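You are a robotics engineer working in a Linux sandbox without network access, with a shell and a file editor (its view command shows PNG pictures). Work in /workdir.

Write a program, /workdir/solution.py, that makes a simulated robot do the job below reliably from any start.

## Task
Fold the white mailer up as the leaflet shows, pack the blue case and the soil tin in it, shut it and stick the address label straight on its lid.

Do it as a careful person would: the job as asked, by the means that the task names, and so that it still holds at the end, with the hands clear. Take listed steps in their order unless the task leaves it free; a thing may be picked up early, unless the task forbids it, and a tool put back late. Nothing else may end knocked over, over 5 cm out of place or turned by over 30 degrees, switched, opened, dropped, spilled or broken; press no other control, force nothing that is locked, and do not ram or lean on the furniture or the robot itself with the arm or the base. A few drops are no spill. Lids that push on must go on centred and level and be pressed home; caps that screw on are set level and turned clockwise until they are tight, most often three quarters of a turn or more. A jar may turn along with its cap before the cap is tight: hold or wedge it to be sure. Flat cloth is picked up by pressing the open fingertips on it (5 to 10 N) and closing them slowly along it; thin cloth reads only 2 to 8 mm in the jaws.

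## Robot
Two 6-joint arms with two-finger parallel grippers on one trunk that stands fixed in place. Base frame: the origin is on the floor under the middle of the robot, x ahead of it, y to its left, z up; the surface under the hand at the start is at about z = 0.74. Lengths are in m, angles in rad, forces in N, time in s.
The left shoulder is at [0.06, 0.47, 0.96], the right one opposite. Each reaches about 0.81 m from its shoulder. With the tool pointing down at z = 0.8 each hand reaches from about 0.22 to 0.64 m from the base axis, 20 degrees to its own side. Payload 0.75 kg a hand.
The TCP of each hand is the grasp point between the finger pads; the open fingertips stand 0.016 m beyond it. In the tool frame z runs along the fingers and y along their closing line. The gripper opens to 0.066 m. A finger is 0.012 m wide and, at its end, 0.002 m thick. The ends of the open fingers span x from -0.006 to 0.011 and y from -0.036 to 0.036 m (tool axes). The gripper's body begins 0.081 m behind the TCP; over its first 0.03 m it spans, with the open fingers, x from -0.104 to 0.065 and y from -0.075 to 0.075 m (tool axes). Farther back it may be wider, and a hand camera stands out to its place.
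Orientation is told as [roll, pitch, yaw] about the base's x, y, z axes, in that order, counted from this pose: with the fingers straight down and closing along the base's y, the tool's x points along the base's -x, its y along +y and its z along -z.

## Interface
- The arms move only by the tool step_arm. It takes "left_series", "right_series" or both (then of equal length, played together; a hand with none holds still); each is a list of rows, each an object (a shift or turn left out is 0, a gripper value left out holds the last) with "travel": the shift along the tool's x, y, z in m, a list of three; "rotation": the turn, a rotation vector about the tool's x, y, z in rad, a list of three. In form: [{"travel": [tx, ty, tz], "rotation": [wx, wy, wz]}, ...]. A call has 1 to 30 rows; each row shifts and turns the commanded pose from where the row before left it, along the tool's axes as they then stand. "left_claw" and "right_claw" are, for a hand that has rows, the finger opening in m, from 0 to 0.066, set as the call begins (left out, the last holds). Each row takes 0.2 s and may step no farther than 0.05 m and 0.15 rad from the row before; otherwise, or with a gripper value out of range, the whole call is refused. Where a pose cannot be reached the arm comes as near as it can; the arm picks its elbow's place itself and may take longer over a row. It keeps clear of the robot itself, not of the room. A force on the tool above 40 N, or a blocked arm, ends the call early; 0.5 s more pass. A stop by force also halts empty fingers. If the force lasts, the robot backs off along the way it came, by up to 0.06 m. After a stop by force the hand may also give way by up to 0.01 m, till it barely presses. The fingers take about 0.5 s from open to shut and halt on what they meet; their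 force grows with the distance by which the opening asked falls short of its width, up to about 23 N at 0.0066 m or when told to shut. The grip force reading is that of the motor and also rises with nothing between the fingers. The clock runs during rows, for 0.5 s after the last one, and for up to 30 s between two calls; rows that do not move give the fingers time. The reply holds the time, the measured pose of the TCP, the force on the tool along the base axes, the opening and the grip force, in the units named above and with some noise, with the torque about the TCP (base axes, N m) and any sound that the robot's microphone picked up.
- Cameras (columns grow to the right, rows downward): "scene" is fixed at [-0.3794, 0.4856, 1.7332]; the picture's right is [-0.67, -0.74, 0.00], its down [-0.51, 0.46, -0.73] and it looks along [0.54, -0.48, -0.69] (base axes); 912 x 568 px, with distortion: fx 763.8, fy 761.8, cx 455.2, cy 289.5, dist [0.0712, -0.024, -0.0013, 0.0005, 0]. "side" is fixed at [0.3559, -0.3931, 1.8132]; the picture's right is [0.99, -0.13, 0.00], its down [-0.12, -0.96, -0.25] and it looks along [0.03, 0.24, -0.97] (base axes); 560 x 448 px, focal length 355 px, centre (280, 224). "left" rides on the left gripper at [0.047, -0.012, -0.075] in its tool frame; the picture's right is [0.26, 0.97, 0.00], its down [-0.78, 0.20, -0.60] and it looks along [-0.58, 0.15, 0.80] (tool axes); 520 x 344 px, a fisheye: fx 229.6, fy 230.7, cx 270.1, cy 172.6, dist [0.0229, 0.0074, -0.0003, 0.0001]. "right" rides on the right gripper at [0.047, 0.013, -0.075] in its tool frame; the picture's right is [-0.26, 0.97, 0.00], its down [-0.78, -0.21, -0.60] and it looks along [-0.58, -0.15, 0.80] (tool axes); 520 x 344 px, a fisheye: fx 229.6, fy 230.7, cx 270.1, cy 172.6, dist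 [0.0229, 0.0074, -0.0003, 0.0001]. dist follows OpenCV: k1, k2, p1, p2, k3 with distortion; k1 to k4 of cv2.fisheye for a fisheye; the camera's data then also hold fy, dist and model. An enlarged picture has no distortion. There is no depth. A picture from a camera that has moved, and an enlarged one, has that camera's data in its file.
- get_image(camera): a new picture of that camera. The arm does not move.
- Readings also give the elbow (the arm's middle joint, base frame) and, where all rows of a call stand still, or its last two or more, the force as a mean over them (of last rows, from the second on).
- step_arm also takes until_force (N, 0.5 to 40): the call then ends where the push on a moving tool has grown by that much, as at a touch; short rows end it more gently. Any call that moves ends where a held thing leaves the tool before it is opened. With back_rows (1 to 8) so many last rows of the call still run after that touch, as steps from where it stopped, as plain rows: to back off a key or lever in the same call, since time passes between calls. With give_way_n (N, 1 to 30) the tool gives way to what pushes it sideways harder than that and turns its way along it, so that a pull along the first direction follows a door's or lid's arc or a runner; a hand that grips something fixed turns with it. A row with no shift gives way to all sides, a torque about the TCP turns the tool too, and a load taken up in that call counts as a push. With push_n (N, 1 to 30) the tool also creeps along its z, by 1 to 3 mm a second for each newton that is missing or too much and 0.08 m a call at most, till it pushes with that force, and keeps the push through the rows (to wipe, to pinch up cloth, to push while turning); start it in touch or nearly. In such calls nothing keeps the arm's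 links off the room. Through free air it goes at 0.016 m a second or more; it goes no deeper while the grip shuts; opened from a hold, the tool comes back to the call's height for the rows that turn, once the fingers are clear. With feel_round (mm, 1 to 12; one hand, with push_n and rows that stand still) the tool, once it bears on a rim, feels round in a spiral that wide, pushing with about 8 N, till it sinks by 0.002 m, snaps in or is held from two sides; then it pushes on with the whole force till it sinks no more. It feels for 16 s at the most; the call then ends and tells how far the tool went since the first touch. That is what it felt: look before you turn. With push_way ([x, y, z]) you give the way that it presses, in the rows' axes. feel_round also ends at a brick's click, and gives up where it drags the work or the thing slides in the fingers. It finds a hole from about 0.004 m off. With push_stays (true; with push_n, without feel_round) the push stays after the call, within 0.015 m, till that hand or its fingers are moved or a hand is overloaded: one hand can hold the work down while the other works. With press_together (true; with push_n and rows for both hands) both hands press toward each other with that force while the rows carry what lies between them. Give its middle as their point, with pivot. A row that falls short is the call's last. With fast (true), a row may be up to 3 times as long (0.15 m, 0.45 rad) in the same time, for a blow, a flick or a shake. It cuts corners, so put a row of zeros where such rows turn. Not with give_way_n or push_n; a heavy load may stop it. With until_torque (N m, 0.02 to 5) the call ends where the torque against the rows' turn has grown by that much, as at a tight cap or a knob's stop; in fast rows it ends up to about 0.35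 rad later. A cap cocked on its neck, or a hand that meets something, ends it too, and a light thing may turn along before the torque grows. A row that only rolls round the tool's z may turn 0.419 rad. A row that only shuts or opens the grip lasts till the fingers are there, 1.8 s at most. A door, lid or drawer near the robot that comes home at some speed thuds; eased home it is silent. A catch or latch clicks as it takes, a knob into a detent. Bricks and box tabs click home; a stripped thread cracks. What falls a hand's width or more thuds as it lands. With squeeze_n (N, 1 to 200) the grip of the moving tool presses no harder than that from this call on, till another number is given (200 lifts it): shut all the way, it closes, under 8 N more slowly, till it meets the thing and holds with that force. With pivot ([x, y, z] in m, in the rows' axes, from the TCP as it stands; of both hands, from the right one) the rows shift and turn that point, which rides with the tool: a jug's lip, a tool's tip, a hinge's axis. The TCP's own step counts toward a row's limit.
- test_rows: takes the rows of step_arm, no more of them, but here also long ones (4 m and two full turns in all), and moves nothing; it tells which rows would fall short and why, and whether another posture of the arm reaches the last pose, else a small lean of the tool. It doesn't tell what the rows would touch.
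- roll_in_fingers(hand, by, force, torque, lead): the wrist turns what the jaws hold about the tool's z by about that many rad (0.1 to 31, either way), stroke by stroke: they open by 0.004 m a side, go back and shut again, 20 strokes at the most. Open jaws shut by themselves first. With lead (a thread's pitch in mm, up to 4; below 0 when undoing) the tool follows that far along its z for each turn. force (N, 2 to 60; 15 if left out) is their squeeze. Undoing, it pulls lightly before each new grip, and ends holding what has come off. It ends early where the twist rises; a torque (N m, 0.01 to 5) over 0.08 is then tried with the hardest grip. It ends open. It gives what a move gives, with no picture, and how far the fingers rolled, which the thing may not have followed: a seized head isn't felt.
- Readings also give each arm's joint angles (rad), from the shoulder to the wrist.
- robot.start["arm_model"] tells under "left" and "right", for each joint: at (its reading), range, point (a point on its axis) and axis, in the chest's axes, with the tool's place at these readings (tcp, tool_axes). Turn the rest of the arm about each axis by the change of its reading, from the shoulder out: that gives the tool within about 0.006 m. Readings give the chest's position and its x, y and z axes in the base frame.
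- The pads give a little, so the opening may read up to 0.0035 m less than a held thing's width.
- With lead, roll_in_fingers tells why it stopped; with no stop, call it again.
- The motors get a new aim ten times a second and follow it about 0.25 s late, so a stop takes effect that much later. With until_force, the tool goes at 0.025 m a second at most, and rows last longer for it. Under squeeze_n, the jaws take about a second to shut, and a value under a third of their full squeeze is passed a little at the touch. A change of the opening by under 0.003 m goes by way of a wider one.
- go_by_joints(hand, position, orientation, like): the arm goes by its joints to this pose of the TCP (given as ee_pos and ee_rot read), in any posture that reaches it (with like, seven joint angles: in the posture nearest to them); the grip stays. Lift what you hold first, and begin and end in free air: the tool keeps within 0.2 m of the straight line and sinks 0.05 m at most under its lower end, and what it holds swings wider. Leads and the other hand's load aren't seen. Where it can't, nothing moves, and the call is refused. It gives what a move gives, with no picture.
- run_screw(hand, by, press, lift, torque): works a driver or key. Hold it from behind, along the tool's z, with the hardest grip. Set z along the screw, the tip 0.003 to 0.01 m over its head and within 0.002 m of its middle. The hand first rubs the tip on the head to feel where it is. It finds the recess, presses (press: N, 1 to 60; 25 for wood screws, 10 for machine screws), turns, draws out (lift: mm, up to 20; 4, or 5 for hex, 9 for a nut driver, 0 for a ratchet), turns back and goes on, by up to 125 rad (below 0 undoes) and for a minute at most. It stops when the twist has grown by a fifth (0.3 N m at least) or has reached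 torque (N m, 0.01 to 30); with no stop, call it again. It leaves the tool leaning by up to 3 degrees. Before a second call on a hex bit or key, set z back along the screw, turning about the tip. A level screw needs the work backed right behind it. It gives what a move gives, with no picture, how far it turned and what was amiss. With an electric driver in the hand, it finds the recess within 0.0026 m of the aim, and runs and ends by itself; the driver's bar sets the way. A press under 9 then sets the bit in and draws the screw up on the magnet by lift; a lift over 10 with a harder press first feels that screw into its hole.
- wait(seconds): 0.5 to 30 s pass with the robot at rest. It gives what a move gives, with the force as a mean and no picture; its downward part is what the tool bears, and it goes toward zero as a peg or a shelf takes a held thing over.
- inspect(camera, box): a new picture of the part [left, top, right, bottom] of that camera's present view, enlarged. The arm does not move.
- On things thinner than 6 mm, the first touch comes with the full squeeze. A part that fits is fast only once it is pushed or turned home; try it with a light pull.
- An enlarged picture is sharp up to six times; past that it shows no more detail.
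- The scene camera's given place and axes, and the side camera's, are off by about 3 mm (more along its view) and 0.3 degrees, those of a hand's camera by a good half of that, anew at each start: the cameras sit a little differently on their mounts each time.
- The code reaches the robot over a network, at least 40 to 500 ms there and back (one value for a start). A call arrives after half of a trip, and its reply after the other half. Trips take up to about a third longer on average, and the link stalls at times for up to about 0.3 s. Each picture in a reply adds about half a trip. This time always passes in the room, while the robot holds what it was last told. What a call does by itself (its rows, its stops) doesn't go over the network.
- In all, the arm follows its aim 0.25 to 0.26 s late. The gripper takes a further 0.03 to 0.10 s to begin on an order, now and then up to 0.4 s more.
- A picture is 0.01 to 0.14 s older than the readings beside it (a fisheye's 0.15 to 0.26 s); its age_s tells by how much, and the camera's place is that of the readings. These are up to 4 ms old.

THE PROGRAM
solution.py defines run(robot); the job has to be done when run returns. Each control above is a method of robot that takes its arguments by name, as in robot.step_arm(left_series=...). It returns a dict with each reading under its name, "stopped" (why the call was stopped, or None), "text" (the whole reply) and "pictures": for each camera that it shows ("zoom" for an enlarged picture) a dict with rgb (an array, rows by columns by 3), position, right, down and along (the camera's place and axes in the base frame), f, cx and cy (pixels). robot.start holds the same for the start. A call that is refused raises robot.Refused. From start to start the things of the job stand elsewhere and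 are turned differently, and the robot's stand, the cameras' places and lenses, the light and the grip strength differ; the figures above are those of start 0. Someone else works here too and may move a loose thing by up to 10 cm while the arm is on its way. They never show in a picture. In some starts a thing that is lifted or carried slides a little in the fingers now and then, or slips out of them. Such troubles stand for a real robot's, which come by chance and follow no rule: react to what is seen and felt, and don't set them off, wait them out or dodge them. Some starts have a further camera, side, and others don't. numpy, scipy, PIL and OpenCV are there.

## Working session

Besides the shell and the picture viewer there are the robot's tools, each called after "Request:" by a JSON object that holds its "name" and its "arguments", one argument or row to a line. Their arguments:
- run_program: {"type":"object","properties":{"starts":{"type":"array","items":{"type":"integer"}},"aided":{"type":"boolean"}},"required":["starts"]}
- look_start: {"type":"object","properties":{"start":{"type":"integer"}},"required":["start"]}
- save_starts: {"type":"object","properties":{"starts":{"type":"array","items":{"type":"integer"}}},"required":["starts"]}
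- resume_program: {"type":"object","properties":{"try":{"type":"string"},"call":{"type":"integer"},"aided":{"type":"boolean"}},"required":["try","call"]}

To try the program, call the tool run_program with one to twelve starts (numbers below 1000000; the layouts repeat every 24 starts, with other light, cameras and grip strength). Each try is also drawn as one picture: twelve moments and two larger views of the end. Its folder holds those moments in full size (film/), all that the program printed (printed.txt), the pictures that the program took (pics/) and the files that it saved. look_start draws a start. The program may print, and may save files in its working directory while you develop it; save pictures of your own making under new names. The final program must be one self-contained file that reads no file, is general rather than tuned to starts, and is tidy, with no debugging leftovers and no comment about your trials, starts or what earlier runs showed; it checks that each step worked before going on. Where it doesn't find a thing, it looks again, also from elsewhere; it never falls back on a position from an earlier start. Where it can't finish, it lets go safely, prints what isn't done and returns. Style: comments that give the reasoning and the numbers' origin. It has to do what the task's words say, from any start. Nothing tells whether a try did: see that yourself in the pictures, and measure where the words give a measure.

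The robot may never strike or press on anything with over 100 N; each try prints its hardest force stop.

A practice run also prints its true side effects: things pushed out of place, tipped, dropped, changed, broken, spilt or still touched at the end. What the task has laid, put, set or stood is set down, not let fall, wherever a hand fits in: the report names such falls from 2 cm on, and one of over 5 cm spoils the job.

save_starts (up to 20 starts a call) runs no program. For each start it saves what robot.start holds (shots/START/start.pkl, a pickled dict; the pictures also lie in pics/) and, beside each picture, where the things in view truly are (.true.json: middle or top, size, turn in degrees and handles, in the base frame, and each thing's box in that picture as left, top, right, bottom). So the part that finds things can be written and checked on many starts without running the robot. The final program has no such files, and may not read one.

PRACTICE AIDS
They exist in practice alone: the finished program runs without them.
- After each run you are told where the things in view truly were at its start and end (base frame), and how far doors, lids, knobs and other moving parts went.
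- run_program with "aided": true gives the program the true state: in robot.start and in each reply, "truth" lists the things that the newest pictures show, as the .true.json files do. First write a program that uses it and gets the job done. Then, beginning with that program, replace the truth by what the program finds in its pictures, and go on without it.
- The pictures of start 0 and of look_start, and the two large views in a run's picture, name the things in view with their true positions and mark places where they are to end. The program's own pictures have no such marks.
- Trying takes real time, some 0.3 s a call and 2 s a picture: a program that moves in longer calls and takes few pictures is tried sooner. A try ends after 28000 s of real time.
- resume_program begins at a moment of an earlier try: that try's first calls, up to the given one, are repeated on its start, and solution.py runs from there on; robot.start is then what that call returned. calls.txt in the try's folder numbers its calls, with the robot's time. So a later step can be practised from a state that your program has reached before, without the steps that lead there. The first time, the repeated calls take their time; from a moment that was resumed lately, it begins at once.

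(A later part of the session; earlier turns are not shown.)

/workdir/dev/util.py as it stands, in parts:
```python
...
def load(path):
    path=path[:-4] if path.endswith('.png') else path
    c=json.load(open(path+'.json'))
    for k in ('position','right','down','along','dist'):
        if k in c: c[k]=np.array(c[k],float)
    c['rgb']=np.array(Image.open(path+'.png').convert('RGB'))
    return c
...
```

Request:
{"name": "resume_program", "arguments": {
  "try": "065_start14",
  "call": 250,
  "aided": true
}}

```text
start 14: the program ran to its end; ended at 527 s after 15 calls; force stops 0; side effects: none; picture: runs/066_start14/film.png
truly, at the start (base frame, m): white mailer middle [0.324, 0.005, 0.741], turned -89.0 degrees; blue case middle [0.468, -0.297, 0.757], turned 19.0 degrees; white mailer inside top [0.328, 0.005, 0.743], turned -89.0 degrees; soil tin middle [0.494, -0.37, 0.757], turned 19.0 degrees; address label middle [0.312, 0.359, 0.815], turned -76.0 degrees; white mailer left outer wall middle [0.322, 0.127, 0.741], turned to -0.0 degrees (shut 90.0, open 0.0); white mailer left back ear middle [0.409, 0.122, 0.741], turned to 0.0 degrees (shut 90.0, open 0.0); white mailer back wall middle [0.412, 0.006, 0.741], turned to -0.0 degrees (shut 90.0, open 0.0); white mailer left wall top middle [0.322, 0.16, 0.741], turned to 0.0 degrees (shut 90.0, open 0.0); white mailer left front ear middle [0.235, 0.12, 0.741], turned to -0.0 degrees (shut 90.0, open 0.0); white mailer front wall middle [0.236, 0.003, 0.741], turned to 0.0 degrees (shut 90.0, open 0.0); white mailer left inner wall middle [0.321, 0.191, 0.741], turned to 0.0 degrees (shut 90.0, open 0.0); white mailer left lid wing middle [0.498, 0.111, 0.741], turned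 to 0.0 degrees (shut 90.0, open 0.0); white mailer lid middle [0.498, 0.007, 0.741], turned to -0.0 degrees (shut 90.0, open 0.0); white mailer right outer wall middle [0.325, -0.118, 0.741], turned to -0.0 degrees (shut 90.0, open 0.0); white mailer right back ear middle [0.412, -0.11, 0.741], turned to 0.0 degrees (shut 90.0, open 0.0)
truly, at the end (base frame, m): white mailer middle [0.358, 0.026, 0.741], turned -103.0 degrees; blue case middle [0.468, -0.297, 0.757], turned 19.0 degrees; white mailer inside top [0.362, 0.025, 0.743], turned -103.0 degrees; soil tin middle [0.494, -0.37, 0.757], turned 19.0 degrees; address label middle [0.312, 0.359, 0.815], turned -76.0 degrees; white mailer lid middle [0.366, 0.024, 0.797], turned to 98.5 degrees (shut 90.0, open 0.0); white mailer tuck flap middle [0.306, 0.038, 0.77], turned to 79.8 degrees (shut 90.0, open 0.0); white mailer front wall middle [0.297, 0.04, 0.77], turned to 83.4 degrees (shut 90.0, open 0.0); white mailer left wall top middle [0.378, 0.114, 0.8], turned to 79.9 degrees (shut 90.0, open 0.0); white mailer right wall top middle [0.337, -0.062, 0.8], turned to 79.5 degrees (shut 90.0, open 0.0); white mailer left back ear middle [0.414, 0.105, 0.772], turned to 89.5 degrees (shut 90.0, open 0.0); white mailer right front ear middle [0.302, -0.053, 0.772], turned to 89.5 degrees (shut 90.0, open 0.0); white mailer left lid wing middle [0.383, 0.099, 0.776], turned to 103.1 degrees (shut 90.0, open 0.0); white mailer right lid wing middle [0.347, -0.053, 0.776], turned to 97.2 degrees (shut 90.0, open 0.0); white mailer right inner wall middle [0.338, -0.058, 0.772], turned to 99.6 degrees (shut 90.0, open 0.0); white mailer left inner wall middle [0.377, 0.11, 0.772], turned to 99.2 degrees (shut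 90.0, open 0.0)
truly, parts that move: white mailer left outer wall turns from 90 (shut) to 0 (open) degrees: -0 at the start, -0 to 89.5 on the way, 89.5 at the end; white mailer left back ear turns from 90 (shut) to 0 (open) degrees: 0 at the start, 0 to 89.5 on the way, 89.5 at the end; white mailer back wall turns from 90 (shut) to 0 (open) degrees: -0 at the start, -0 to 83.6 on the way, 83.5 at the end; white mailer left wall top turns from 90 (shut) to 0 (open) degrees: 0 at the start, 0 to 80 on the way, 79.9 at the end; white mailer left front ear turns from 90 (shut) to 0 (open) degrees: -0 at the start, -0 to 89.5 on the way, 89.5 at the end; white mailer front wall turns from 90 (shut) to 0 (open) degrees: 0 at the start, 0 to 83.8 on the way, 83.4 at the end; white mailer left inner wall turns from 90 (shut) to 0 (open) degrees: 0 at the start, 0 to 99.2 on the way, 99.2 at the end; white mailer left lid wing turns from 90 (shut) to 0 (open) degrees: 0 at the start, 0 to 172 on the way, 103.1 at the end
251 t499.4 rest | l [-149  55 153] e[2 2 3] F[-1 2 -1] g0.0 | r [46 24 217] e[1 1 -6] F[-5 1 0] g0.0 || box[0 0 1]-108 TF=54 LLW=103 RLW=97 L=22
253 t505.7 at | l [-30 68 87] e[2 0 1] F[0 0 1] g0.0 | r [-14  2 192] e[1 5 -1] F[0 0 1] g0.0 || box[0 0 1]-108 TF=54 L=22 LLW=103 BW=84 RLW=97
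254 t508.6 (36.5, 75) [0. 2. -3.] | l [-34 58 80] e[-2 -1 -4] F[1 7 -1] g0.0 | r [-13 -24 148] e[2 8 -3] F[0 -2 4] g0.0 || box[0 -1 1]-107 TF=80 L=38 LLW=103 BW=84 RLW=97
255 t511.1 (54, 97) [0. 5. -3.] | l [-35 54 81] e[-3 2 0] F[0 9 3] g0.0 | r [-13 -33 102] e[2 12 -4] F[-1 -4 3] g0.0 || box[0 0 1]-108 TF=116 L=47 LLW=103 BW=84 RLW=97
256 t512.3 (62, 101) [0. 6. -3.] | l [-36 51 80] e[-4 2 1] F[1 10 4] g0.0 | r [-14 -38 87] e[1 10 -2] F[5 -6 2] g0.0 || box[0 0 1]-108 TF=116 L=54 LLW=103 BW=84 RLW=97
257 t513.5 (70, 101) [0. 7. -2.] | l [-37 49 76] e[-5 3 0] F[0 6 6] g0.0 | r [-13 -38 68] e[2 12 -4] F[1 -6 2] g0.0 || box[3 5 1]-104 TF=116 L=66 LLW=103 BW=84 RLW=97
258 t514.8 (76, 100) [0. 7. -1.] | l [-37 46 73] e[-5 2 -1] F[3 8 5] g0.0 | r [-11 -39 55] e[4 14 -6] F[2 -5 0] g0.0 || box[3 6 1]-103 TF=116 L=76 LLW=103 BW=84 RLW=97
259 t516.6 let go | l [-33 34 62] e[-1 -8 -5] F[0 2 20] g0.0 | r [-13 -84 77] e[2 4 -8] F[0 0 -2] g0.0 || box[2 6 1]-103 L=99 LLW=103 BW=84 TF=85 RLW=97
261 t521.1 home | l [-33 34 62] e[-1 -8 -5] F[0 2 21] g0.0 | r [20 -29 58] e[5 3 -7] F[4 -1 12] g0.0 || box[2 6 1]-103 TF=85 L=99 LLW=103 BW=84
263 t526.4 free | l [-95 39 144] e[-3 -3 -4] F[0 3 -1] g0.0 | r [15 -30 121] e[0 2 -4] F[-1 0 -2] g0.0 || box[2 6 1]-103 L=98 TF=80 LLW=103 RLW=97
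```

View /workdir/snap.png

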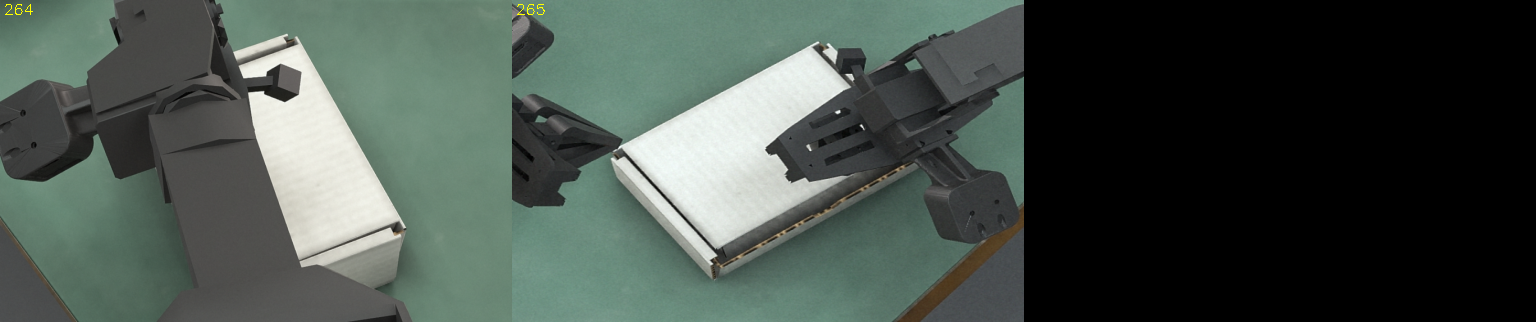

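```bash
cd /workdir
cat shots/14/pics/*scene*.true.json | python -c "
import json,sys
d=json.load(sys.stdin)
for t in (d if isinstance(d,list) else d.get('things',d)):
    if 'mailer ' not in t['name'] or 'inside' in t['name']: print(t)
"; ls shots/14/pics runs/066_start14 runs/066_start14/pics
```

```text
{'name': 'white mailer', 'centre': [0.324, 0.005, 0.741], 'size': [0.186, 0.118, 0.003], 'yaw': -89.0, 'tilt': 0, 'foot_top_z': [0.74, 0.743], 'box': [375, 319, 510, 443]}
{'name': 'blue case', 'centre': [0.468, -0.297, 0.757], 'size': [0.1, 0.034, 0.018], 'yaw': 19.0, 'tilt': 0, 'foot_top_z': [0.748, 0.766], 'box': [642, 434, 682, 508]}
{'name': 'white mailer inside', 'top': [0.328, 0.005, 0.743], 'size': [0.142, 0.091], 'yaw': -89.0}
{'name': 'soil tin', 'centre': [0.494, -0.37, 0.757], 'size': [0.044, 0.044, 0.018], 'yaw': 19.0, 'tilt': 0, 'foot_top_z': [0.748, 0.766], 'box': [692, 483, 730, 520]}
{'name': 'address label', 'centre': [0.312, 0.359, 0.815], 'size': [0.07, 0.085, 0.0], 'yaw': -76.0, 'tilt': 0, 'foot_top_z': [0.814, 0.816], 'box': [280, 191, 346, 239]}
runs/066_start14:
c251.pkl
c252.pkl
c253.pkl
c254.pkl
c255.pkl
c256.pkl
c257.pkl
c258.pkl
c259.pkl
c260.pkl
c261.pkl
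c262.pkl
c263.pkl
c264.pkl
c265.pkl
calls.txt
film
film.png
pics
printed.txt
solution.py

runs/066_start14/pics:
326_zoom.json
326_zoom.png
327_zoom.json
327_zoom.png

shots/14/pics:
000_left.json
000_left.png
000_left.true.json
000_right.json
000_right.png
000_right.true.json
000_scene.json
000_scene.png
000_scene.true.json
000_side.json
000_side.png
000_side.true.json
```

```bash
cd /workdir; ls; ls dev; wc -l dev/*.py; cat solution.py
```

```text
dev
pics
runs
shots
snap.png
solution.py
start0
B.py
C.py
L.py
__pycache__
arm.py
bot.py
fit0.py
fold.py
geo.py
kin0.py
klog.txt
lib0.py
opt.py
p.py
seq.py
util.py
  105 dev/B.py
  101 dev/C.py
   96 dev/L.py
  108 dev/arm.py
  211 dev/bot.py
   58 dev/fit0.py
  121 dev/fold.py
   72 dev/geo.py
   37 dev/kin0.py
   48 dev/lib0.py
   36 dev/opt.py
   15 dev/p.py
   36 dev/seq.py
   29 dev/util.py
 1073 total
from sys import path; path.insert(0,'/workdir/dev')
from C import *
def run(robot):
    b=resume(robot,'065',250); b.skip=(); p=stay(b,'right')
    b.go(right=[p+[0,25,45],p+[40,0,80]],push={'right':(0,0,0)},step=15); state(b); b.show('rest')
    shut(b); b.snap(at=(0,0,50),size=180); b.snap('side',at=(0,0,50),size=180)
```

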